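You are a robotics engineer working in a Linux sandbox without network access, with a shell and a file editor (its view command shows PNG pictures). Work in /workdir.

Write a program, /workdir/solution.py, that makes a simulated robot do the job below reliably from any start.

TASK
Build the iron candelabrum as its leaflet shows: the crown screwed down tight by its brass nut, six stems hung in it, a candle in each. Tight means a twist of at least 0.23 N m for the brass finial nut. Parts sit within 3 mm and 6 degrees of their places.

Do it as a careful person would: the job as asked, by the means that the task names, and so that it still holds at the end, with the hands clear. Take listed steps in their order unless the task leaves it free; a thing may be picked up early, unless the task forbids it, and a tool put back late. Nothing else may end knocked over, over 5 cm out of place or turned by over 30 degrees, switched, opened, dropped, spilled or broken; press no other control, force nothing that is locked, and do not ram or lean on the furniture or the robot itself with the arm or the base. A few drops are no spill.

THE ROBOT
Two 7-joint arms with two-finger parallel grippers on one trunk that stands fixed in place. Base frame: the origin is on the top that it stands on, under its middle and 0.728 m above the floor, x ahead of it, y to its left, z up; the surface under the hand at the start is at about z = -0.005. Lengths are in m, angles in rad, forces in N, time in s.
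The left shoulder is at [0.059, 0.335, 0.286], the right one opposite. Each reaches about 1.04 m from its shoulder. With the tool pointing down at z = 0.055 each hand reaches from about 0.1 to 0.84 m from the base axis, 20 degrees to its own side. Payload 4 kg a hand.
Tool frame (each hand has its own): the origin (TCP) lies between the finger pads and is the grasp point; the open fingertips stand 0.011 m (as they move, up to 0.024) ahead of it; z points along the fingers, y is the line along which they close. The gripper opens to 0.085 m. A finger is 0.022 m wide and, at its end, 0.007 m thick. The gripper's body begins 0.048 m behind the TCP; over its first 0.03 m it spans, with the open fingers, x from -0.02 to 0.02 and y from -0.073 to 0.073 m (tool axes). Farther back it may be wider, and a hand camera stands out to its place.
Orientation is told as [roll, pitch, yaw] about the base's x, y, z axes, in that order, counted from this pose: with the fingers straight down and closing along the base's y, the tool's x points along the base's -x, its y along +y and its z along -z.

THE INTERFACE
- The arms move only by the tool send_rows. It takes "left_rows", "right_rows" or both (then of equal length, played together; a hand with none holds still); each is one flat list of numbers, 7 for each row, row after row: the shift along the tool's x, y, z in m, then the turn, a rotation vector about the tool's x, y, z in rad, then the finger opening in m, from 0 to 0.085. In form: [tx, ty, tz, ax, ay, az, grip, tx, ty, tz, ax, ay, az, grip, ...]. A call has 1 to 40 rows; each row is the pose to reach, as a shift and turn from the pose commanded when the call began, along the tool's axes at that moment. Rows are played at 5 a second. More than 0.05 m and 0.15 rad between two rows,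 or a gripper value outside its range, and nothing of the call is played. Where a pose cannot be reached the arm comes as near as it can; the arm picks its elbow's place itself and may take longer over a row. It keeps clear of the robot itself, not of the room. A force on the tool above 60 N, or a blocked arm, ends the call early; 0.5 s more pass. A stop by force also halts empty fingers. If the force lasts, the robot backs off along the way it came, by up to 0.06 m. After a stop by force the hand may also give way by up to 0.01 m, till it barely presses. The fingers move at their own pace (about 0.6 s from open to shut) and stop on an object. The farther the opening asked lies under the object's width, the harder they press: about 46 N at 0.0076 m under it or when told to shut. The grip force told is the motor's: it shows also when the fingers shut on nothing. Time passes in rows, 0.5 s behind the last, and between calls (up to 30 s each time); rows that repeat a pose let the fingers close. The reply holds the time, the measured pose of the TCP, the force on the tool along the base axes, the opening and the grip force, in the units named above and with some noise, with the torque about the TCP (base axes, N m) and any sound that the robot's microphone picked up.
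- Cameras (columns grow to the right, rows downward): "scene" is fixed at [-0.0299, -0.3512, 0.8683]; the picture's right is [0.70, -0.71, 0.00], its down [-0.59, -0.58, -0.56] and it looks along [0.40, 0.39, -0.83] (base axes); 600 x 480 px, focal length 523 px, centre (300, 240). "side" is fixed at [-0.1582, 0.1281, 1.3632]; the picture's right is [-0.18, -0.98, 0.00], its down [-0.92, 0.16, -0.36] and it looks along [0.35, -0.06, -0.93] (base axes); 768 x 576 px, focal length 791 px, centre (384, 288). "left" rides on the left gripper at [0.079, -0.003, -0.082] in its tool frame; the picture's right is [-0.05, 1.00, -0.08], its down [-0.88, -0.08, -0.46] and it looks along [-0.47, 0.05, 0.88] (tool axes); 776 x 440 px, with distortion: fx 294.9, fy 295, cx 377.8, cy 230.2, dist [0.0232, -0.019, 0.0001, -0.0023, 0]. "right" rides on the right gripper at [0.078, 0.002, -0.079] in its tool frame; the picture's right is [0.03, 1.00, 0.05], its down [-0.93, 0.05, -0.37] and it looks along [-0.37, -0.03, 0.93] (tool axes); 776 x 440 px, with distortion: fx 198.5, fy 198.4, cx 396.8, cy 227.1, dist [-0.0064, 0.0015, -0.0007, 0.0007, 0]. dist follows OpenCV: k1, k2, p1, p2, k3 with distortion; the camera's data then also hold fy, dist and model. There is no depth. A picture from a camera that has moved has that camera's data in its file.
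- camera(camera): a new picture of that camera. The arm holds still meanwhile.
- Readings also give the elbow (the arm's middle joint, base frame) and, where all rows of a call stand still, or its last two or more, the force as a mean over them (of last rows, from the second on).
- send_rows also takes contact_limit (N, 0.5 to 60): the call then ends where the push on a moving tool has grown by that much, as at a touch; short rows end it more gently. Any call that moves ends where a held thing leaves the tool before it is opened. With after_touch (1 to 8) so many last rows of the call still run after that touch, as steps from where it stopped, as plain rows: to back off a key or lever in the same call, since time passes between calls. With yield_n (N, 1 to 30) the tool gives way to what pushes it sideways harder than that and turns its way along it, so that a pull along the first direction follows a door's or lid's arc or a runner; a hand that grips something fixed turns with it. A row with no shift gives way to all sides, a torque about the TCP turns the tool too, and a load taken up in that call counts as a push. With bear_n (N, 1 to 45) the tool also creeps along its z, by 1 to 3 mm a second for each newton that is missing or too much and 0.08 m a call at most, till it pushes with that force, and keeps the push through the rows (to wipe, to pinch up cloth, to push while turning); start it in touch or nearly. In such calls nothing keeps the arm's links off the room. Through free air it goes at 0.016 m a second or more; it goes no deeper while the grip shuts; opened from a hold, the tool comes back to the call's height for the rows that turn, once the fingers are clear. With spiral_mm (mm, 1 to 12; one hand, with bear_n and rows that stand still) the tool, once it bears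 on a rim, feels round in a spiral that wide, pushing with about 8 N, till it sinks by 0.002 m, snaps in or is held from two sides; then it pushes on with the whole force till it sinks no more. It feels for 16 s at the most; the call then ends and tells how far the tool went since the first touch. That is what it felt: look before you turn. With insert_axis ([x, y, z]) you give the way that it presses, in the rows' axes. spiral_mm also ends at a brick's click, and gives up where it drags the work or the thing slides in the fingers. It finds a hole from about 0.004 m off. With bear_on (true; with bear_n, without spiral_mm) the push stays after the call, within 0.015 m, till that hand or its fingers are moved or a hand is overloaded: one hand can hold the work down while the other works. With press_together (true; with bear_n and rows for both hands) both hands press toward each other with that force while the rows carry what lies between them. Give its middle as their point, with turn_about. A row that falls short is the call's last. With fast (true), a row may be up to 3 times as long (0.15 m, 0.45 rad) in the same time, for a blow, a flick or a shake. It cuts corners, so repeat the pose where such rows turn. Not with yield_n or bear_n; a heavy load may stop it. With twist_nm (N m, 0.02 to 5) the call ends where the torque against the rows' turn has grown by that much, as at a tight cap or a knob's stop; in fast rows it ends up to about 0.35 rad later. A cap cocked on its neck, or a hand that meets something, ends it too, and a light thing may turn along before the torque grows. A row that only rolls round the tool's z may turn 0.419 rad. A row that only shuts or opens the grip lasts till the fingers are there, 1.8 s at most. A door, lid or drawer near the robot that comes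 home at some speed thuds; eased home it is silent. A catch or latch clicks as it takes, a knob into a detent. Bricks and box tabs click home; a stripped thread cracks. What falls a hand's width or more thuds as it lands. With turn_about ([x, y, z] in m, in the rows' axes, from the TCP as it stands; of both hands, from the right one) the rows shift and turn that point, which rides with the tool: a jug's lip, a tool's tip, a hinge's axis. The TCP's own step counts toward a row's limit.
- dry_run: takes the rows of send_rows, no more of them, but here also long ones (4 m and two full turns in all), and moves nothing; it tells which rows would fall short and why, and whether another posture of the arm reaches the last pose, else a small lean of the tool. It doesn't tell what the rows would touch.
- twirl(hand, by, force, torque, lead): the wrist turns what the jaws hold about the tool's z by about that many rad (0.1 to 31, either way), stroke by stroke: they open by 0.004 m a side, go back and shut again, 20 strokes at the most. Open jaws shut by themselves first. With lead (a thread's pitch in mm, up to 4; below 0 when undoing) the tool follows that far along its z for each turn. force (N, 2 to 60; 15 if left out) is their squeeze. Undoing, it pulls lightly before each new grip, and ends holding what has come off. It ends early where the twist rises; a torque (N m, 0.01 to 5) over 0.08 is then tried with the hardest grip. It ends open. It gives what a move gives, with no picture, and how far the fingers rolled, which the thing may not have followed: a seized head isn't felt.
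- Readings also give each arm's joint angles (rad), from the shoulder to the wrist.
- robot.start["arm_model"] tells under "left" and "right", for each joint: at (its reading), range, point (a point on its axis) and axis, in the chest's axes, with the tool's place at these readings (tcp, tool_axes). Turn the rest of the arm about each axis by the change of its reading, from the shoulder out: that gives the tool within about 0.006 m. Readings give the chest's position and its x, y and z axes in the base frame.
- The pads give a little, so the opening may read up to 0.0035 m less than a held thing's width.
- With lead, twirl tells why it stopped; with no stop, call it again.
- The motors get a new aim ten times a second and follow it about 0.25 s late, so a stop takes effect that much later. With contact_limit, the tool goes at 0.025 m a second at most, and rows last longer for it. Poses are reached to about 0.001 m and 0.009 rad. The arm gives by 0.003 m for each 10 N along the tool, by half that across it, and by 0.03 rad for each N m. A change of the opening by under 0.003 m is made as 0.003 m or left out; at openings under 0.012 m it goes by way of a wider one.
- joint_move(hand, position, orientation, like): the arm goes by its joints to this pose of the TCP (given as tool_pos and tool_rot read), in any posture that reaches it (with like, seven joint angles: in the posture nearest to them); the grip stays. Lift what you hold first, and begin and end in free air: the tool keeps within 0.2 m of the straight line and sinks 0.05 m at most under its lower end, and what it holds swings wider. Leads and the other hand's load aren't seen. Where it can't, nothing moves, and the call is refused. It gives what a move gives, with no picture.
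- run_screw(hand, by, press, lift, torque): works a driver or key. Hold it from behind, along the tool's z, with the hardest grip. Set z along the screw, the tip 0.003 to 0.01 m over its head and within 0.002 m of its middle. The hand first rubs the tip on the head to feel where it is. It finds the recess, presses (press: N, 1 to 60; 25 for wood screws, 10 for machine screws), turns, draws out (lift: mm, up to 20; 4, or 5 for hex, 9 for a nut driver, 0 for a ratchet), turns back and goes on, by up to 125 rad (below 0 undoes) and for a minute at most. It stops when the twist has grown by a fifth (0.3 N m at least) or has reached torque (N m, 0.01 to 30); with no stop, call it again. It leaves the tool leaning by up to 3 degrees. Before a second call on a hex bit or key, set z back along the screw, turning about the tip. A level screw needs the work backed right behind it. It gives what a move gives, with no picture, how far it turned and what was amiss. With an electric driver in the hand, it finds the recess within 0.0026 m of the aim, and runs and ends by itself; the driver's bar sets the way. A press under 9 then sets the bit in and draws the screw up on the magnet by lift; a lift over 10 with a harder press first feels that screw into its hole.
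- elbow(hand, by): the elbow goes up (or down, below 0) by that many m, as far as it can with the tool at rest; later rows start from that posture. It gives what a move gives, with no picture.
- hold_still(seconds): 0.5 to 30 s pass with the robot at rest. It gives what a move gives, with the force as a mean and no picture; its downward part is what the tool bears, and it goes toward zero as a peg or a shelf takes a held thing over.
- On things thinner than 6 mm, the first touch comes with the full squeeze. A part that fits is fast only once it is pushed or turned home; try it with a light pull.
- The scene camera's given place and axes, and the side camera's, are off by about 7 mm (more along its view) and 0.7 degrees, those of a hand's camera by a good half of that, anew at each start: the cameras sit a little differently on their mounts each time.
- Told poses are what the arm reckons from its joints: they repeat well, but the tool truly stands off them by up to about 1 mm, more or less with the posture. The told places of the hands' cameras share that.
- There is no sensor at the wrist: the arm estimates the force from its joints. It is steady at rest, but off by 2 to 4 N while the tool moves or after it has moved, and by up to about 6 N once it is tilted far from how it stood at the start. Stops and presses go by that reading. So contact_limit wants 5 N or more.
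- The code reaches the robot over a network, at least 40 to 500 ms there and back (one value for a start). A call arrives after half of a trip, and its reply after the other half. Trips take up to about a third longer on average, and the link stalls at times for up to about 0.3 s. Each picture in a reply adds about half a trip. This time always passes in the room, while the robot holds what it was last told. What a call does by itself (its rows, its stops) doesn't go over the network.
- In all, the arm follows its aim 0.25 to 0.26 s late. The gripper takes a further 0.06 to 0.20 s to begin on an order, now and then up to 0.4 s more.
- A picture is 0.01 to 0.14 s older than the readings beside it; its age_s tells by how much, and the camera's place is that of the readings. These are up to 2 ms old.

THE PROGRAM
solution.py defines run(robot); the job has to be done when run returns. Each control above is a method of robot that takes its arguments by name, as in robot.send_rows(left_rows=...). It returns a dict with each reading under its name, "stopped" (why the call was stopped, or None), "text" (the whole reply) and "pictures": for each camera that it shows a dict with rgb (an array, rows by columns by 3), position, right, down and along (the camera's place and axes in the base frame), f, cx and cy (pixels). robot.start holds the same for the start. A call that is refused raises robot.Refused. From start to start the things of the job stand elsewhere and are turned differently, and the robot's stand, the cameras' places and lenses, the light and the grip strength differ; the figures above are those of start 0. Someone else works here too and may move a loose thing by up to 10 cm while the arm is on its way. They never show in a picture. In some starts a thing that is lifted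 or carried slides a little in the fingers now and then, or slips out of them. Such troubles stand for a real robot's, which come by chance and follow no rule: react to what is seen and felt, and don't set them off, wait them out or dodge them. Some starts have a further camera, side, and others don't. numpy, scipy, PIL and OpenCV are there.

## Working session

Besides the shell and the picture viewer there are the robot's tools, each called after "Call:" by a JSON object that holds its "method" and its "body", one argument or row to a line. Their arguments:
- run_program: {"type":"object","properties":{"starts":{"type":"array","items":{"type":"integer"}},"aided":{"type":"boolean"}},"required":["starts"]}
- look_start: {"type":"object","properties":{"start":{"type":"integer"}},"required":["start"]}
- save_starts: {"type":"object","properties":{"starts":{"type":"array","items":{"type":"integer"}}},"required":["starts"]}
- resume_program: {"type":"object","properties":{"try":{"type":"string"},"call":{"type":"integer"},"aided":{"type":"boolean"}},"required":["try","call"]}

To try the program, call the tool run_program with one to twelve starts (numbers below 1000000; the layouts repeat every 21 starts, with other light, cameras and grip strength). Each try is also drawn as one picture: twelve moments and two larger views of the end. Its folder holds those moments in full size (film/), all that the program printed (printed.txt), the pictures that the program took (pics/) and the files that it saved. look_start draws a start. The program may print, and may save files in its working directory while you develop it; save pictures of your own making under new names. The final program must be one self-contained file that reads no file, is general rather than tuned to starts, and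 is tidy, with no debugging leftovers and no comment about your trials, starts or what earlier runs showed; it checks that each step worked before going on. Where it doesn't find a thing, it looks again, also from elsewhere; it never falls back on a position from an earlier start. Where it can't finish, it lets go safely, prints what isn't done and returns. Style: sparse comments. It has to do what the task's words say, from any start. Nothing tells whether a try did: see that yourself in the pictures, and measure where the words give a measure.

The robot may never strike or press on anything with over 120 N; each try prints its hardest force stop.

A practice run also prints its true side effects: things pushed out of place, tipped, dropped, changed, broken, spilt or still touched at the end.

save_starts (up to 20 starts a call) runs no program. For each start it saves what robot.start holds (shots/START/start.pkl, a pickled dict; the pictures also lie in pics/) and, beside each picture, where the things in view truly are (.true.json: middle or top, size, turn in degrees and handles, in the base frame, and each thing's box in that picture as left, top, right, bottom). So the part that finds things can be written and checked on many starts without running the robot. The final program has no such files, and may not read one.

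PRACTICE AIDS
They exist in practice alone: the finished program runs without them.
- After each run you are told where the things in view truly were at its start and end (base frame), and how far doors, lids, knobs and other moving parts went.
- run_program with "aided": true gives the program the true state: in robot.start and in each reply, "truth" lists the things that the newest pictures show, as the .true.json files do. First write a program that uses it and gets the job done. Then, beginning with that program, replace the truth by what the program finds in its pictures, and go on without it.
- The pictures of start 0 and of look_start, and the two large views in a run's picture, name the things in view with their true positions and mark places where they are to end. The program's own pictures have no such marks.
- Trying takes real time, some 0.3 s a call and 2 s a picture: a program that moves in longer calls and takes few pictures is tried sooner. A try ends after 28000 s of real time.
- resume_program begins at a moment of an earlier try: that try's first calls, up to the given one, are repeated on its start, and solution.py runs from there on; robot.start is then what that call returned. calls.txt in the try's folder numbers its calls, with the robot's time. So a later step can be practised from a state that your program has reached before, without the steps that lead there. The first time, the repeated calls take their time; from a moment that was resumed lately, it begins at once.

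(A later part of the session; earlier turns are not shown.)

```bash
cd /workdir && cat src/40_fit.py src/55_bench.py src/60_arm.py src/70_plan.py
```

```text
# ---------------------------------------------------------------- fitting a shape to pictures

SURE, FAIR = 0.5, 0.4
SCATTER = np.random.default_rng(0).normal(size=(900, 7)) * np.linspace(0, 1, 900)[:, None] ** 0.25


def slack(shift, lift=None, lean=0.0, spin=0.0, size=0.0):
    """How far a thing may be from a guess: three shifts, three turns and its size."""
    return np.array([shift, shift, shift if lift is None else lift, lean, lean, spin, size])


class Evidence:
    """The edge strength across each expected edge of a thing, and how a change of pose moves these edges."""
    BINS = 20

    def __init__(self, thing, views, others, pivot, frame, spread, thin=1):
        self.rows = []
        for number, view in enumerate(views):
            if not view.sees(view.project(thing.points()[::len(thing.shape.points) // 12])).any():
                continue
            points, normals, outline = thing.edges(view, others, thin)
            pixels = view.project(points + np.vstack([np.zeros(3), 1e-4 * np.eye(3)])[:, None])
            seen = view.sees(pixels[0])
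            if seen.sum() < 6:
                continue
            points, normals, outline, pixels = points[seen], normals[seen], outline[seen], pixels[:, seen]
            gain = np.sum((pixels[1:] - pixels[0]) * normals, -1).T / 1e-4
            J = np.c_[gain @ frame, np.cross(points - pivot, gain) @ frame, np.sum(gain * (points - thing.T[:3, 3]), 1)]
            pitch = np.clip(2.5 * norm(J * spread) / self.BINS, 0.35, 1.6)
            across = (pitch[:, None] * np.arange(-self.BINS - 1, self.BINS + 2))[..., None] * normals[:, None]
            lanes = np.array([-1.2, 0, 1.2])[:, None, None, None] * (normals[:, None, ::-1] * (1, -1))
            spots = pixels[0][:, None] + across
            tones = sample(view.smooth(), spots + lanes)
            middle = tones.mean(axis=0)
            slope = (middle[:, 2:] - middle[:, :-2]) / (2 * pitch[:, None, None]).astype(np.float32)
            power = np.mean(slope ** 2, -1) * view.sees(spots[:, 1:-1])
            askew = np.mean((tones[2] - tones[0])[:, 1:-1] ** 2, -1) / 2.4 ** 2
            strength = power / (power + 6 * askew + (0.025 * middle[:, 1:-1].mean(axis=-1) + 1.0) ** 2)
            self.rows.append((J, pitch, np.sqrt(power), strength, slope.mean(axis=-1), outline, np.full(len(J), number)))
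        if self.rows:
            self.J, self.pitch, steep, strength, self.rise, self.outline, self.view = map(np.concatenate, zip(*self.rows))
            before, here, after = steep[:, :-2], steep[:, 1:-1], steep[:, 2:]
            self.peaks = strength[:, 1:-1] * ((here >= before) & (here > after))
            self.peaks *= np.minimum(1, 2 * here / (ndimage.maximum_filter1d(here, 15, axis=1) + 1e-6))
            self.offsets = self.pitch[:, None] * (np.arange(1 - self.BINS, self.BINS)
                                                  + np.clip(0.5 * (after - before) / (2 * here - before - after + 1e-6), -0.5, 0.5))

    def scores(self, changes, blur):
        soft = ndimage.grey_dilation(self.peaks, structure=-(np.arange(-4, 5)[None] / (2.0 * blur)) ** 2, mode='constant')
        soft[:, [0, -1]] = soft.mean(axis=1, keepdims=True)
        bins = (changes @ (self.J / self.pitch[:, None]).T + self.BINS - 0.5).clip(0, 2 * self.BINS - 2).astype(int)
        return soft[np.arange(len(soft)), bins].mean(axis=1)

    def nearest(self, change, width):
        miss = self.offsets - (self.J @ change)[:, None]
        weight = self.peaks * np.exp(-0.5 * (miss / width) ** 2)
        best = np.arange(len(miss)), weight.argmax(axis=1)
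        return self.offsets[best], weight[best]


def neighbours(thing, others):
    return [o for o in others if o is not thing and norm(o.at(0.04) - thing.at(0.04)) < 0.25]


def fit(guess, views, free, others=(), frame=np.eye(3), pivot=None, searches=2, thin=1):
    """The thing as the views show it near a guess; its match tells what share of its edges were found."""
    pivot = guess.points().mean(axis=0) if pivot is None else pivot
    others = neighbours(guess, others)
    total = np.zeros(7)

    def changed():
        return Thing(guess.shape, shifted(turned(guess.T, frame @ total[3:6], pivot), frame @ total[:3]),
                     guess.size * (1 + total[6]))

    for stage in range(searches + 2):
        searching = stage < searches
        spread = free * 0.4 ** stage * searching
        seen = Evidence(changed(), views, others, pivot + frame @ total[:3], frame, spread, thin * (2 if searching else 1))
        if not seen.rows:
            return Thing(guess.shape, guess.T, guess.size)
        change = np.zeros(7)
        if searching:
            for share, blur in ((1, 1.8), (0.45, 1.2), (0.2, 0.9)):
                trials = change + SCATTER * spread * share
                doubt = 0.004 * np.sum(((total + trials) / (free + 1e-9)) ** 2, 1)
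                change = trials[np.argmax(seen.scores(trials, blur) - doubt)]
        else:
            for width in (1.3, 1.0, 0.8, 0.7):
                offsets, weight = seen.nearest(change, width)
                A = seen.J * free
                change = free * np.linalg.solve((A.T * weight) @ A + 2 * np.eye(7),
                                                (A.T * weight) @ offsets - 2 * total / (free + 1e-9))
        total += change
    thing = changed()
    weight, worth = seen.nearest(change, 0.9)[1], np.where(seen.outline, 1, 0.3)
    thing.match = float(weight @ worth / (worth.sum() + 12 / thin))
    return thing


def fit_held(guess, views, tool, others=(), loose=1.0):
    """Between the flat pads a thing can slide and swing, but hardly move across them."""
    free = np.array([0.003 * loose, 0.0004, 0.003 * loose, 0.012, 0.06 * loose, 0.012, 0])
    return fit(guess, views, free, others, tool[:3, :3], carry(tool, EZ * 0.012))


# ---------------------------------------------------------------- what is known of the workplace

AREA = (-0.15, -0.9), (0.85, 0.8)
TALLEST = 0.35


class Bench:
    def __init__(self):
        self.table, self.wall, self.size = 0.0, None, 1.0
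        self.things = []
        self.depths = []
        self.surface = self.clutter = np.zeros((0, 3))
        self.cells = Grid(*AREA, 0.02)
        self.unseen = np.full(self.cells.points.shape[:2], TALLEST)

    def all(self, shape):
        return [thing for thing in self.things if thing.shape is shape]

    def the(self, shape):
        return next(iter(self.all(shape)), None)

    def seats(self, shape):
        """Where things of this shape belong, as far as what carries them is in place: pairs of seat and carrier."""
        if shape is FOOT:
            return [(foot, None) for foot in self.all(FOOT)]
        below, spots = SEATS.get(shape, (FOOT, ()))
        return [(Thing(shape, carrier.T @ pose(p=spot * self.size), self.size), carrier) for carrier in self.mounted(below) for spot in spots]

    def mounted(self, shape):
        seats = self.seats(shape)
        return [thing for thing in self.all(shape) if any(thing.is_at(seat, 0.016 if shape is NUT else 0.006) for seat, _ in seats)]

    def free_seats(self, shape):
        mounted = self.mounted(shape)
        return [(seat, carrier) for seat, carrier in self.seats(shape) if not any(thing.is_at(seat, 0.02) for thing in mounted)]

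    def assembly(self):
        return [thing for shape in (FOOT, *SEATS) for thing in self.mounted(shape)]

    def holes(self, shape):
        """Where things of this shape stand in the kit as it is laid out."""
        holder, spots = HOLES.get(shape, (None, ()))
        return [(Thing(shape, carrier.T @ pose(p=spot * self.size), self.size), carrier) for carrier in self.all(holder) for spot in spots]

    def empty_places(self, shape):
        return [place for place, _ in self.holes(shape) + self.seats(shape) if not any(thing.is_at(place, 0.022) for thing in self.things)]

    def extent(self, margin):
        points = np.vstack([thing.points()[:, :2] for thing in self.things])
        return np.maximum(points.min(axis=0) - margin, AREA[0]), np.minimum(points.max(axis=0) + margin, AREA[1])

    def correct(self, thing, found):
        """Moves a thing to where it was found; the candelabrum moves as a whole."""
        change = found.T @ inverse(thing.T)
        whole = thing.shape in (FOOT, CROWN) and thing in self.assembly()
        for part in self.assembly() if whole else [thing]:
            part.T = change @ part.T

    def socket(self, thing):
        """What the thing is stuck in or on, if anything."""
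        places = self.holes(thing.shape) + self.seats(thing.shape)
        return next((carrier for place, carrier in places if thing.is_at(place, 0.022)), None)

    def chart(self, depths):
        """Notes the surfaces, and up to which height each cell of the top may hide something."""
        self.depths += depths
        self.surface = surfaces(self.depths)
        self.wall = wall_plane(self.surface) or self.wall
        space = Grid((*AREA[0], 0.03), (*AREA[1], TALLEST), 0.02).points
        agree, deny, _ = poll(self.depths, space.reshape(-1, 3))
        clear = ((deny >= 2) & (deny > agree)).reshape(space.shape[:3])
        self.unseen = ndimage.median_filter(np.where(clear, space[..., 2], TALLEST).min(axis=2), 3)
        self.sift()

    def sift(self):
        """Keeps as clutter the surfaces that the table, the wall and the known things do not explain."""
        points = self.surface[self.surface[:, 2] > self.table + 0.018]
        if self.wall:
            points = points[points @ self.wall[0] < self.wall[1] - 0.025]
        away = np.ones(len(points))
        if self.things:
            away = spatial.cKDTree(np.vstack([t.points() for t in self.things])).query(points, distance_upper_bound=0.1)[0]
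        points, away = points[away > 0.014], away[away > 0.014]
        cells = tuple(((points - points.min(axis=0, initial=0)) / 0.01).astype(int).T)
        filled = np.zeros([c.max(initial=0) + 1 for c in cells], bool)
        filled[cells] = True
        labels = ndimage.label(filled, np.ones((3, 3, 3)))[0][cells]
        self.clutter = points[np.bincount(labels, away > 0.04)[labels] >= 12]

    def strangeness(self, balls):
        """How deep each set of balls dips into space that was never seen."""
        heights = ndimage.map_coordinates(self.unseen, self.cells.index(balls[..., :2]), order=1, cval=TALLEST)
        return 100 * np.sum(np.clip(heights - 0.03 - balls[..., 2] + balls[..., 3], 0, 0.1) * (balls[..., 3] + 0.002), -1)


# ---------------------------------------------------------------- the arms

class Trouble(Exception):
    """A step did not go as it should."""


class Arm:
    def __init__(self, robot, name):
        start = robot.start
        self.robot, self.name, self.side = robot, name, 1 if name == 'left' else -1
        self.chain = Chain(start['arm_model'][name], pose(np.array(start['chest axes']).T, start['chest position']))
        shoulder = self.chain.shoulder
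        self.column = np.vstack([beads(shoulder * (1, 1, 0), shoulder - EZ * 0.09, 0.05), beads(shoulder - EZ * 0.05, shoulder, 0.065)])
        self.load, self.load_width = None, 0
        self.way_out = []
        self.read(start)
        self.grip = min(self.width, WIDE)
        self.mount = Mount()
        self.lens = inverse(self.T) @ View(start['pictures'][name], self.mount).told

    def read(self, reply):
        self.T = from_readings(reply[self.name + '_tool_pos'], reply[self.name + '_tool_rot'])
        self.q, self.force = (np.array(reply[self.name + key], float) for key in ('_joint angles', '_ft_force'))
        self.width = reply[self.name + '_gripper_width']
        self.reply = reply
        if self.load and (self.width < 0.4 * self.load_width or 'left the tool' in (reply.get('stopped') or '')):
            name, self.load = self.load.shape.name, None
            raise Trouble(f'the {name} slipped out of the {self.name} hand')
        return reply.get('stopped')

    @property
    def held(self):
        return self.load.moved(self.T @ self.load.T)

    def hold(self, thing):
        self.load, self.load_width = thing.moved(inverse(self.T) @ thing.T), self.width

    def hand(self):
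        return hand_with(self.width, self.load)

    def links(self):
        return arm_balls(self.chain.forward(self.q)[1])

    def rows(self, poses):
        steps = inverse(self.T) @ np.array(poses)
        rows = np.c_[steps[:, :3, 3], rotvec(steps[:, :3, :3]), np.full(len(steps), self.grip)]
        return {self.name + '_rows': rows.ravel().tolist()}

    def line(self, T, pace=0.03, rest=1, **options):
        """Moves the tool straight to T, by pace metres a row. Returns why it was stopped, or None."""
        distance, angle = apart(self.T, T)
        count = min(int(max(distance / pace, angle / 0.12)) + 1, 40 - rest)
        poses = [between(self.T, T, (k + 1) / count) for k in range(count)] + [T] * rest
        return self.read(self.robot.send_rows(**self.rows(poses), **options))

    def glide(self, T, pace=0.03, within=0.005, **options):
        """Moves straight to T through free air."""
        for _ in range(3):
            stopped = self.line(T, pace, **options)
            off = apart(self.T, T)[0]
            if stopped or off > 0.012:
                raise Trouble(f'the {self.name} hand did not get through: {stopped or "out of reach"}')
            if off < within:
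                return

    def fingers(self, opening, rest=1):
        self.grip = float(np.clip(opening, 0, WIDE))
        return self.line(self.T, rest=rest)

    def jump(self, q):
        T = self.chain.forward(q)[0]
        try:
            stopped = self.read(self.robot.joint_move(hand=self.name, position=T[:3, 3].tolist(), orientation=as_angles(T),
                                                      like=q.tolist()))
        except self.robot.Refused as refusal:
            stopped = str(refusal)
        if stopped:
            raise Trouble(f'the {self.name} arm did not get there: {stopped}')


def hand_with(opening, load=None):
    balls = hand_balls(round(min(opening, WIDE), 3))
    return balls if load is None else np.vstack([balls, load.balls()])


class Obstacles:
    """Clouds of equal balls, planes given as (normal into the plane, distance), and the table, which fingertips may skim."""
    AMPLE = 0.03

    def __init__(self, clouds, planes, table):
        self.trees = [(spatial.cKDTree(points, balanced_tree=False), radius) for points, radius in clouds if len(points)]
        self.planes, self.table = planes, table

    def room(self, balls):
        """The least gap that each set of balls leaves; the thicker a ball, the wider a berth it is given."""
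        centres, radii = balls[..., :3], 1.25 * balls[..., 3]
        gap = np.min([np.ones(radii.shape)] + [distance - centres @ normal for normal, distance in self.planes], axis=0)
        for some in (radii < 0.02, radii >= 0.02):
            for tree, radius in self.trees if some.any() else ():
                nearest = tree.query(centres[some], distance_upper_bound=radii[some].max() + radius + self.AMPLE)[0]
                gap[some] = np.minimum(gap[some], nearest - radius)
        above = centres[..., 2] - self.table - radii
        return np.minimum(np.minimum(gap - radii, np.where(radii < 0.006, 15 * above - 0.005, above)).min(axis=-1), self.AMPLE)


def self_gap(hand, links):
    """The gap between a hand and its own upper arm."""
    hand, upper = hand[..., ::3, None, :], links[..., None, :7, :]
    return (norm(hand[..., :3] - upper[..., :3]) - hand[..., 3] - upper[..., 3]).min(axis=(-1, -2)) - 0.02


def along_route(route, step):
    return np.vstack([np.linspace(a, b, int(norm((b - a) * JOINT_REACH) / step) + 2) for a, b in zip(route, route[1:])])


JOINT_REACH = np.array([0.7, 0.7, 0.5, 0.55, 0.35, 0.4, 0.15])


def plan_route(arm, goal, obstacles, strangeness, rng):
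    """Postures through which the arm gets to the goal posture with room to spare."""
    chain, hand = arm.chain, arm.hand()

    def gaps(postures):
        tools, places, _ = chain.forward(postures)
        balls, links = placed(tools, hand), arm_balls(places)
        return np.minimum(obstacles.room(np.concatenate([balls, links], 1)), self_gap(balls, links)), balls

    least = min(0.002, gaps(np.array([arm.q, goal]))[0].min() - 0.001)

    def cost(route):
        if chain.margin(np.array(route[1:])).min() < 0.03 or gaps(along_route(route, 0.15))[0].min() < least:
            return np.inf
        gap, balls = gaps(along_route(route, 0.025))
        length = abs(np.diff(route, axis=0)).max(axis=1).sum() + 0.3 * len(route)
        return np.inf if gap.min() < least else length + 600 * np.sum((obstacles.AMPLE - gap) ** 2) + strangeness(balls).sum()

    def raised(share, by):
        q = arm.q + share * (goal - arm.q)
        return chain.solve(shifted(chain.forward(q)[0], EZ * by), q)

    detours = [[]] + [[raised(share, by) for share in shares] for by in (0.06, 0.14, 0.24)
                      for shares in ((0.5,), (0,), (1,), (0, 1))]
    routes = [[arm.q, *detour, goal] for detour in detours if all(q is not None for q in detour)]
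    for spread in (0.3, 0.5, 0.7, 0.9, 1.1):
        costs = [cost(route) for route in routes]
        if min(costs) < np.inf:
            return routes[int(np.argmin(costs))]
        routes = [[arm.q, *(arm.q + share * (goal - arm.q) + aside + rng.normal(0, spread / 3, 7) for share in shares), goal]
                  for shares in ((0.5,), (0.1, 0.9)) for aside in rng.normal(0, spread, (50, 7))]
    raise Trouble(f'no free way for the {arm.name} arm')


def short_legs(chain, a, b):
    """Splits a joint move into legs on which the tool keeps near the straight line."""
    path = chain.forward(np.linspace(a, b, 11))[0][:, :3, 3]
    if norm(path - np.linspace(path[0], path[-1], 11)).max() < 0.12 and path[:, 2].min() > path[[0, -1], 2].min() - 0.03:
        return [b]
    return short_legs(chain, a, (a + b) / 2) + short_legs(chain, (a + b) / 2, b)


# ---------------------------------------------------------------- reaching

class Reach:
    """Where one arm can go while the other stays as it is, or rests."""

    def __init__(self, arm, bench, body, without=()):
        self.arm, self.bench = arm, bench
        points = [t.points() for t in bench.things if t not in without]
        clouds = [(np.vstack(points + [bench.clutter]), 0)] + [(body[body[:, 3] == r, :3], r) for r in np.unique(body[:, 3])]
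        self.obstacles = Obstacles(clouds, [(bench.wall[0], bench.wall[1] - 0.01)] if bench.wall else [], bench.table)
        self.room = self.obstacles.room

    def postures(self, T):
        """The postures for a tool pose in which the arm is clear, and how awkward each is."""
        chain = self.arm.chain
        q = chain.postures(T)
        if not len(q):
            return q, np.zeros(0)
        _, places, axes = chain.forward(q)
        links, margin = arm_balls(places), chain.margin(q)
        gap = np.minimum(self.room(links), self_gap(placed(T, hand_balls(WIDE)), links))
        cost = (30 * (Obstacles.AMPLE - gap) + 12 * np.sum(np.maximum(0.45 - margin, 0) ** 2, 1) + 1.5 * abs(axes[:, 3, 2])
                + 8 * np.sum(np.maximum(0.6 - abs(q[:, [3, 5]]), 0) ** 2, 1) + 0.4 * abs(q[:, 2]) + 0.15 * abs(q[:, 4])
                + self.bench.strangeness(links))
        good = (gap > 0) & (margin.min(axis=1) > 0.08)
        return q[good], cost[good]

    def through(self, tools):
        """First and last postures with which the arm can run straight through these tool poses, and their costs."""
        first, cost = self.postures(tools[0])
        last = first
        for T in tools[1:]:
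            following, more = self.postures(T) if len(first) else (first, cost)
            if not len(following):
                return following, following, more
            steps = abs(last[:, None] - following).max(axis=2)
            good, nearest = steps.min(axis=1) < 0.75, steps.argmin(axis=1)
            first, last, cost = first[good], following[nearest[good]], np.maximum(cost, more[nearest])[good]
        return first, last, cost


def travel_cost(a, b):
    step = abs(a - b)
    return 0.25 * step.max(axis=-1) + 0.2 * step @ JOINT_REACH


def lean(T):
    return np.arccos(np.clip(-T[..., 2, 2], -1, 1))
```

```bash
cd /workdir && cat src/72_grips.py src/80_look.py src/82_stock.py
```

```text
# ---------------------------------------------------------------- ways to take a part and to put it down

@dataclass(eq=False)
class Grip:
    """A way to hold a part, as the tool's pose in the part's frame. Only a firm one serves to seat it."""
    tool: np.ndarray
    width: float
    cost: float = 0.0
    firm: bool = True


def pinches(tip, ahead, across, width, cost=0.0, firm=True):
    return [Grip(pose(np.stack([np.cross(y, ahead), y, ahead], 1), tip - ahead * fingertip(width)), width, cost, firm)
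            for y in (across, -across)]


def round_grips(width, floor, tilts, deepest, cost=0.0, firm=True):
    """Grips across a round body, tilted from its axis; the pads stay above floor and pass the axis by deepest at most."""
    grips = []
    for tilt in np.radians(tilts):
        sine, cosine = np.sin(tilt), np.cos(tilt)
        past = min(0.007 * sine, deepest - 0.011 * abs(cosine)) * (tilt > 0)
        grips += pinches(EZ * (floor + 0.011 * sine) - EX * past, -cosine * EZ - sine * EX, EY, width, cost + 0.6 * (tilt > 0), firm)
    return grips


def grips_for(shape, size):
    tilts = range(0, 91, 15)
    if shape is FOOT:
        return round_grips(0.0346 * size, 0.107 * size, [0], 0)
    if shape is CROWN:
        out = heading(np.pi / 6)
        return pinches((RING_RADIUS * out + 0.005 * EZ) * size, -EZ, out, 0.003)
    if shape is NUT:
        return round_grips(0.0308 * size, 0.004, [0], 0) + round_grips(0.0308 * size, 0.0025, tilts[2:], 0.0154 * size - 0.003, firm=False)
    if shape is CANDLE:
        deepest = 0.00965 * size - 0.0028
        return (round_grips(0.0193 * size, 0.057 * size, tilts[:3], 0.012) + round_grips(0.0193 * size, 0.048 * size, tilts[3:], deepest)
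                + [grip for floor in (0.004, 0.03) for grip in round_grips(0.0193 * size, floor, (60, 90, 115, 140), deepest, 1, False)])
    return (round_grips(0.0253 * size, CUP_FLOOR * size + 0.003, tilts, 0.013)
            + [grip for floor in (0.012, 0.045) for grip in round_grips(0.01 * size, floor * size, (60, 75, 90, 110, 135), 0.006, 3 - 50 * floor, False)]
            + pinches((0.0152 * EX + 0.0868 * EZ) * size, -EX, EZ, 0.005, 2, False))


@dataclass(eq=False)
class Site:
    """A pose at which a part is taken or put, and the free ways out of it, each a cost and a list of shifts."""
    thing: Thing
    ways: list
    cost: float = 0.0
    carrier: Thing = None

    def stances(self, grip):
        axis, T = self.thing.axis, self.thing.T
        if axis[2] ** 2 < 0.98:
            up = unit(EZ - axis[2] * axis)
            T = pose(np.stack([up, np.cross(axis, up), axis], 1), T[:3, 3])
        count = 6 if self.thing.shape is CROWN else 24
        return T @ np.array([pose(rot(EZ * 2 * np.pi * k / count)) for k in range(count)]) @ grip.tool


def along_way(shifts, step):
    corners = [np.zeros(3), *shifts]
    return np.vstack([corners[0]] + [np.linspace(a, b, int(norm(b - a) / step) + 2)[1:] for a, b in zip(corners, corners[1:])])


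def site_of(thing, bench, cost=0.0):
    carrier = bench.socket(thing)
    if carrier:
        out = thing.axis * (ENTRY[thing.shape] * thing.size + 0.004)
        return Site(thing, [(0, [out, out + EZ * (0.026 if carrier.shape is not STRIP else 0.075)])], cost, carrier)
    up = EZ * (0.006 if thing.shape is FOOT else 0.11)
    slides = [length * way + 0.003 * EZ for length in (0.012, 0.03, 0.06, 0.1) for way in heading(np.arange(12) * np.pi / 6 + np.arctan2(*thing.axis[1::-1]))]
    others = [other for other in bench.things if not (other.shape is thing.shape and other.is_at(thing, 0.06 if thing.shape is FOOT else 0.006))]
    obstacles = Obstacles([(np.vstack([other.points() for other in others] + [bench.clutter]), 0)], [], -1)
    ways = []
    for shifts in [[up]] + [[slide, slide + up] for slide in slides]:
        gaps = obstacles.room(thing.balls() + np.pad(along_way(shifts, 0.004), ((0, 0), (0, 1)))[2:, None])
        ways.append((400 * np.maximum(0.0025 - gaps, 0).sum() + 15 * norm(shifts[0][:2]), shifts))
        if ways[0][0] < 0.3:
            break
    return Site(thing, sorted(ways, key=lambda way: way[0])[:3], cost)


@dataclass(eq=False)
class Visit:
    """How an arm stands at a site; the empty hand comes or goes by one shift, the loaded hand by a list of them."""
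    cost: float
    arm: Arm
    site: Site
    grip: Grip
    tool: np.ndarray
    opening: float
    empty: np.ndarray
    loaded: list
    first: np.ndarray
    last: np.ndarray


SNUG, TIGHTEST = 0.008, -0.003


def narrowness(gap):
    return np.where(gap > TIGHTEST, 50 * (Obstacles.AMPLE - gap) + 600 * np.maximum(0.005 - gap, 0), np.inf)


def best_visit(reach, sites, grip, coming_from, taking, shunned, limit=np.inf):
    """The best way to take the part from one of these sites, or to put it there, if one costs less than the limit."""
    empty_hand, shut_hand = hand_with(grip.width + SNUG), hand_with(grip.width)
    stances = [(site, T) for site in sites for T in site.stances(grip) if lean(T) < 1.65]
    if not stances:
        return None
    tools = np.array([T for _, T in stances])
    balls = placed(tools, empty_hand)
    plain = np.array([site.cost for site, _ in stances]) + 1.2 * lean(tools) ** 2 + 2 * reach.bench.strangeness(balls) + shunned(reach.arm, tools)
    bounds, best = plain + narrowness(reach.room(balls)), None

    def gap_on(T, hand, shifts):
        return reach.room(placed(T, hand) + np.pad(along_way(shifts, 0.012), ((0, 0), (0, 1)))[:, None]).min()

    for k in np.argsort(bounds):
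        if bounds[k] >= limit - 0.3:
            break
        site, T = stances[k]
        q, awkward = reach.postures(T)
        if bounds[k] + (awkward + travel_cost(coming_from, q)).min(initial=np.inf) >= limit:
            continue
        gap, empty = max(((gap_on(T, empty_hand, [shift]), shift) for shift in (-0.075 * T[:3, 2], 0.075 * unit(2 * EZ - T[:3, 2]))),
                         key=lambda way: round(way[0], 3))
        squeeze, loaded = min(((cost + narrowness(min(gap, gap_on(T, shut_hand, shifts))), shifts) for cost, shifts in site.ways),
                              key=lambda way: way[0])
        path = [shifted(T, shift) for shift in (empty, *along_way(loaded, 0.06))]
        first, last, awkward = reach.through(path if taking else path[::-1])
        costs = plain[k] + squeeze + awkward + travel_cost(coming_from, first)
        if costs.min(initial=np.inf) < limit:
            limit, opening = costs.min(), max(grip.width + SNUG + np.clip(gap - 0.002, 0, 0.01), 0.013)
            best = Visit(limit, reach.arm, site, grip, T, opening, empty, loaded, first[costs.argmin()], last[costs.argmin()])
    return best


def best_transfer(reaches, source, goals, grips, shunned, limit=np.inf):
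    """The cheapest way to bring a part from its site to one of the goals: the cost and the visit that takes it."""
    best = None
    for grip, reach in itertools.product(grips, reaches):
        take = best_visit(reach, [source], grip, reach.arm.q, True, shunned, limit - grip.cost - 0.7)
        put = take and best_visit(reach, goals, grip, take.last, False, shunned, limit - grip.cost - take.cost)
        if put:
            limit, best = grip.cost + take.cost + put.cost, take
    return (limit, best) if best else (np.inf, None)


# ---------------------------------------------------------------- moving about and looking

class Explorer:
    # Tool places (x, y to the hand's own side), yaw and forward pitch in degrees.
    NEAR_STOPS = (0.28, 0.20, 0, 22), (0.24, 0.30, 15, 20), (0.20, 0.22, 0, -15), (0.27, 0.15, 35, 0)
    FAR_STOPS = (0.38, 0.16, 100, -10), (0.44, 0.27, 180, -5), (0.40, 0.40, 180, -25), (0.32, 0.52, 210, -15)

    def __init__(self, robot):
        self.robot, self.bench, self.rng = robot, Bench(), np.random.default_rng(0)
        self.arms = [Arm(robot, 'left'), Arm(robot, 'right')]
        self.rest = {}

    def other(self, arm):
        return self.arms[arm is self.arms[0]]

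    def body(self, arm, resting=False):
        """The rest of the robot as balls."""
        other = self.other(arm)
        T, places, _ = other.chain.forward(self.rest.get(other, other.q) if resting else other.q)
        hand = np.vstack([beads((0, 0, -0.03), (0, 0, -0.31), 0.065), beads((0.06, 0, -0.1), (0.05, 0, -0.16), 0.05)])
        return np.vstack([MAST_BALLS, arm.column, other.column, arm_balls(places), placed(T, hand)])

    def reach(self, arm, without=(), resting=True):
        return Reach(arm, self.bench, self.body(arm, resting), without)

    def is_resting(self, arm):
        return arm not in self.rest or abs(arm.q - self.rest[arm]).max() < 0.3

    def travel(self, arm, T, q):
        """Takes the tool to T in a posture like q, after sending the other arm to rest."""
        if not self.is_resting(self.other(arm)):
            self.retire(self.other(arm))
        exact = arm.chain.solve(T, q)
        self.go(arm, q if exact is None else exact)

    def retire(self, arm):
        self.go(arm, self.rest[arm])

    def go(self, arm, goal):
        route = plan_route(arm, goal, self.reach(arm, resting=False).obstacles, self.bench.strangeness, self.rng)
        for a, b in zip(route, route[1:]):
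            for q in short_legs(arm.chain, a, b):
                arm.jump(q)

    def snap(self, arm):
        picture = self.robot.camera(camera=arm.name)['pictures'][arm.name]
        return View(picture, arm.mount, arm.T, arm.width, np.vstack([self.body(arm), arm.links()]))

    def choices(self, arm, tools, costs):
        """For each free tool pose the best way to stand there: cost, arm, pose and posture."""
        reach, balls = self.reach(arm), placed(np.array(tools), arm.hand())
        gaps = reach.room(balls)
        costs = costs + 40 * (Obstacles.AMPLE - gaps) + 3 * self.bench.strangeness(balls) + 2 * (not self.is_resting(self.other(arm)))
        found = []
        for k in np.argsort(costs):
            q, awkward = reach.postures(tools[k]) if gaps[k] > 0.01 and len(found) < 40 else ((), ())
            if len(q):
                total = costs[k] + awkward + travel_cost(arm.q, q)
                found.append((total.min(), arm, tools[k], q[total.argmin()]))
        return found

    def snap_from(self, choices):
        for _, arm, T, q in sorted(choices, key=lambda choice: choice[0])[:3]:
            try:
                self.travel(arm, T, q)
                return [self.snap(arm)]
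            except Trouble as trouble:
                print(trouble)
        return []

    def look(self, target, azimuth, slant, distance, arms=None):
        """A picture of the target from about this side, slant from the vertical and distance, if there is one."""
        choices = []
        for arm in arms or self.arms:
            lens = arm.lens @ pose(rot(EX * 0.2))
            tools, costs = [], []
            for turn, share, more in itertools.product((0, -0.5, 0.5), (1, 0.6, 0.2), (0, 0.06, 0.14)):
                out = np.sin(slant * share) * heading(azimuth + turn) + np.cos(slant * share) * EZ
                for roll in np.arange(8) * np.pi / 4:
                    tools.append(along_axis(-out, target + out * (distance + more)) @ pose(rot(EZ * roll)) @ inverse(lens))
                    costs.append(2 * abs(turn) + 4 * (1 - share) + 20 * more + 0.5 * lean(tools[-1]) ** 2)
            choices += self.choices(arm, tools, np.array(costs))
        return self.snap_from(choices)

    def look_round(self, target, slant, distance, count=5, arms=None):
        first = self.rng.uniform(0, 2 * np.pi)
        return [view for k in range(count) for view in self.look(target, first + 2 * np.pi * k / count, slant, distance, arms)]

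    def tour(self, stops):
        views = []
        for (x, y, yaw, pitch), arm in itertools.product(stops, self.arms):
            place = np.array([x, y * arm.side, TALLEST + 0.06])
            if self.bench.wall:
                normal, distance = self.bench.wall
                place -= normal * max(0, place @ normal - distance + 0.18)
            ways = list(itertools.product((0, -20, 20, -40, 40), (1, 0.5, 0)))
            tools = [tool_down(place, np.radians(yaw + turn) * arm.side) @ pose(rot(-EY * np.radians(pitch * share))) for turn, share in ways]
            views += self.snap_from(self.choices(arm, tools, np.array([abs(turn) / 30 + 4 * (1 - share) for turn, share in ways])))
        return views

    def choose_rest(self, arm):
        angles = np.radians([100, 125, 150, 75]) * arm.side
        tools = [tool_down(arm.chain.shoulder + 0.27 * heading(a) + 0.17 * EZ, a + np.pi) for a in angles]
        return min(self.choices(arm, tools, 2.0 * np.arange(len(tools))), key=lambda choice: choice[0])[3]


# ---------------------------------------------------------------- keeping track of the things

class Surveyor(Explorer):
    def missing(self):
        held = [arm.load.shape for arm in self.arms if arm.load]
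        return [shape for shape, count in COUNTS.items() if len(self.bench.all(shape)) + held.count(shape) < count]

    def confirm(self, thing, views, lift=0.0007, least=0.3):
        """Whether the views show a known thing; if so its pose is corrected."""
        others = self.bench.things + [arm.held for arm in self.arms if arm.load]
        flat = thing.shape in OUTLINES or (thing.shape is NUT and thing.axis[2] > 0.98)
        found = fit(thing, views, slack(0.003, lift, 0 if flat else 0.02, 0.03 if thing.shape in OUTLINES else 0.07), others)
        if found.match > least:
            self.bench.correct(thing, found if thing.shape is not FOOT else found.moved(pose(thing.T[:3, :3], found.at(0))))
        return found.match > least

    def candidates(self, shape, views):
        bench = self.bench
        yield from in_places(bench.empty_places(shape), views, bench.things)
        if shape is CANDLE:
            yield from leaning([hole for hole in bench.empty_places(shape) if bench.socket(hole).shape is STRIP], views, bench.things)
        if shape in OUTLINES:
            yield find_big(shape, views, *AREA, bench.table, [bench.size] if bench.things else np.arange(0.88, 1.13, 0.03))
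        elif bench.things:
            yield from Search(shape, views, bench, self.rng).finds(*bench.extent(0.3))

    def find(self, shapes, views):
        """Adds the missing things that the views show. Returns places that deserve a closer look."""
        hints = []
        for shape in shapes:
            doubtful = []
            for thing in self.candidates(shape, views) if shape in self.missing() else ():
                if thing and thing.match > FAIR:
                    self.bench.things.append(thing)
                    self.bench.size = thing.size
                elif thing:
                    doubtful.append(thing)
                if shape not in self.missing():
                    break
            else:
                hints += [thing.at(0.03) for thing in sorted(doubtful, key=lambda thing: -thing.match)[:1] if thing.match > 0.3]
        return hints

    def take_stock(self, views):
        """Forgets the things that the views show to be gone."""
        bench = self.bench
        for thing in [thing for shape in COUNTS for thing in bench.all(shape)]:
            near = [view for view in views if norm(thing.at(0.05) - view.eye) < 0.42 and in_sight(thing, view, bench.things) > 0.5]
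            if len(near) > 1 and not self.confirm(thing, best_views(thing, near, bench.things), 0.0015):
                bench.things.remove(thing)

    def other_looks(self):
        for shape in (FOOT, RACK, STRIP):
            for thing in self.bench.all(shape):
                yield self.look_round(thing.at(0.02), 0.9, 0.3)
        yield self.tour(self.NEAR_STOPS + self.FAR_STOPS)

    def find_missing(self, views):
        looks, tried = self.other_looks(), []
        while True:
            hints = [hint for hint in self.find(COUNTS, views) if all(norm(hint - old) > 0.05 for old in tried)]
            if not self.missing():
                return
            if hints and len(tried) < 3:
                tried.append(hints[0])
                more = self.look_round(hints[0], 0.5, 0.26, 4)
            elif (more := next(looks, None)) is None:
                return
            self.take_stock(more)
            views = views + more

    def review(self, place):
        """Looks round a place where something was not as expected."""
        for arm in self.arms:
            if not arm.load and arm.grip < WIDE:
                arm.fingers(WIDE)
        views = self.look_round(np.r_[place[:2], self.bench.table + 0.04], 0.55, 0.33)
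        self.take_stock(views)
        self.find_missing(views)

    def look_round_rack(self):
        views = []
        for rack, k in itertools.product(self.bench.all(RACK), range(6)):
            side = rack.T[:3, :3] @ heading(k * np.pi / 3)
            views += self.look(rack.at(0.03) + 0.08 * side, np.arctan2(side[1], side[0]), 0.3, 0.32)
        return views

    def measure(self, views):
        """Takes the table's height and the kit's size from the big things."""
        bench = self.bench
        fits = [fit(thing, best_views(thing, views, bench.things, 7), slack(0.002, 0.002, 0, 0.01, 0.01), bench.things) for thing in bench.things]
        bench.table, bench.size = np.mean([(thing.T[2, 3], thing.size) for thing in fits], axis=0)
        bench.things = [Thing(thing.shape, shifted(thing.T, EZ * (bench.table - thing.T[2, 3])), bench.size) for thing in fits]
        for arm in self.arms:
            arm.mount.iron = tone_of(bench.all(FOOT), [view for view in views if view.mount is arm.mount])

    def survey(self):
        """Calibrates the cameras, charts the bench and finds the kit on it."""
        bench = self.bench
        for arm in self.arms:
            arm.grip = WIDE
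            arm.line(shifted(arm.T, EZ * (TALLEST + 0.05 - arm.T[2, 3])))
        views = self.tour(self.NEAR_STOPS)
        calibrate(views)
        bench.wall = wall_plane(surfaces([Depth(a, b) for a, b in stereo_pairs(views, 1)]))
        views += self.tour(self.FAR_STOPS)
        calibrate(views)
        bench.chart([Depth(a, b) for a, b in stereo_pairs(views)])
        bench.table = table_height(bench.surface)
        self.rest = {arm: self.choose_rest(arm) for arm in self.arms}
        for hint in self.find(OUTLINES, views):
            views += self.look_round(hint, 0.4, 0.36, 3)
        self.find(OUTLINES, views)
        if not bench.the(FOOT):
            raise Trouble('the foot was not found')
        close = self.look_round_rack()
        views += close
        calibrate(views)
        self.measure(views)
        bench.chart([Depth(a, b) for a, b in stereo_pairs(views) if b in close])
        self.find_missing(views)
        bench.sift()
```

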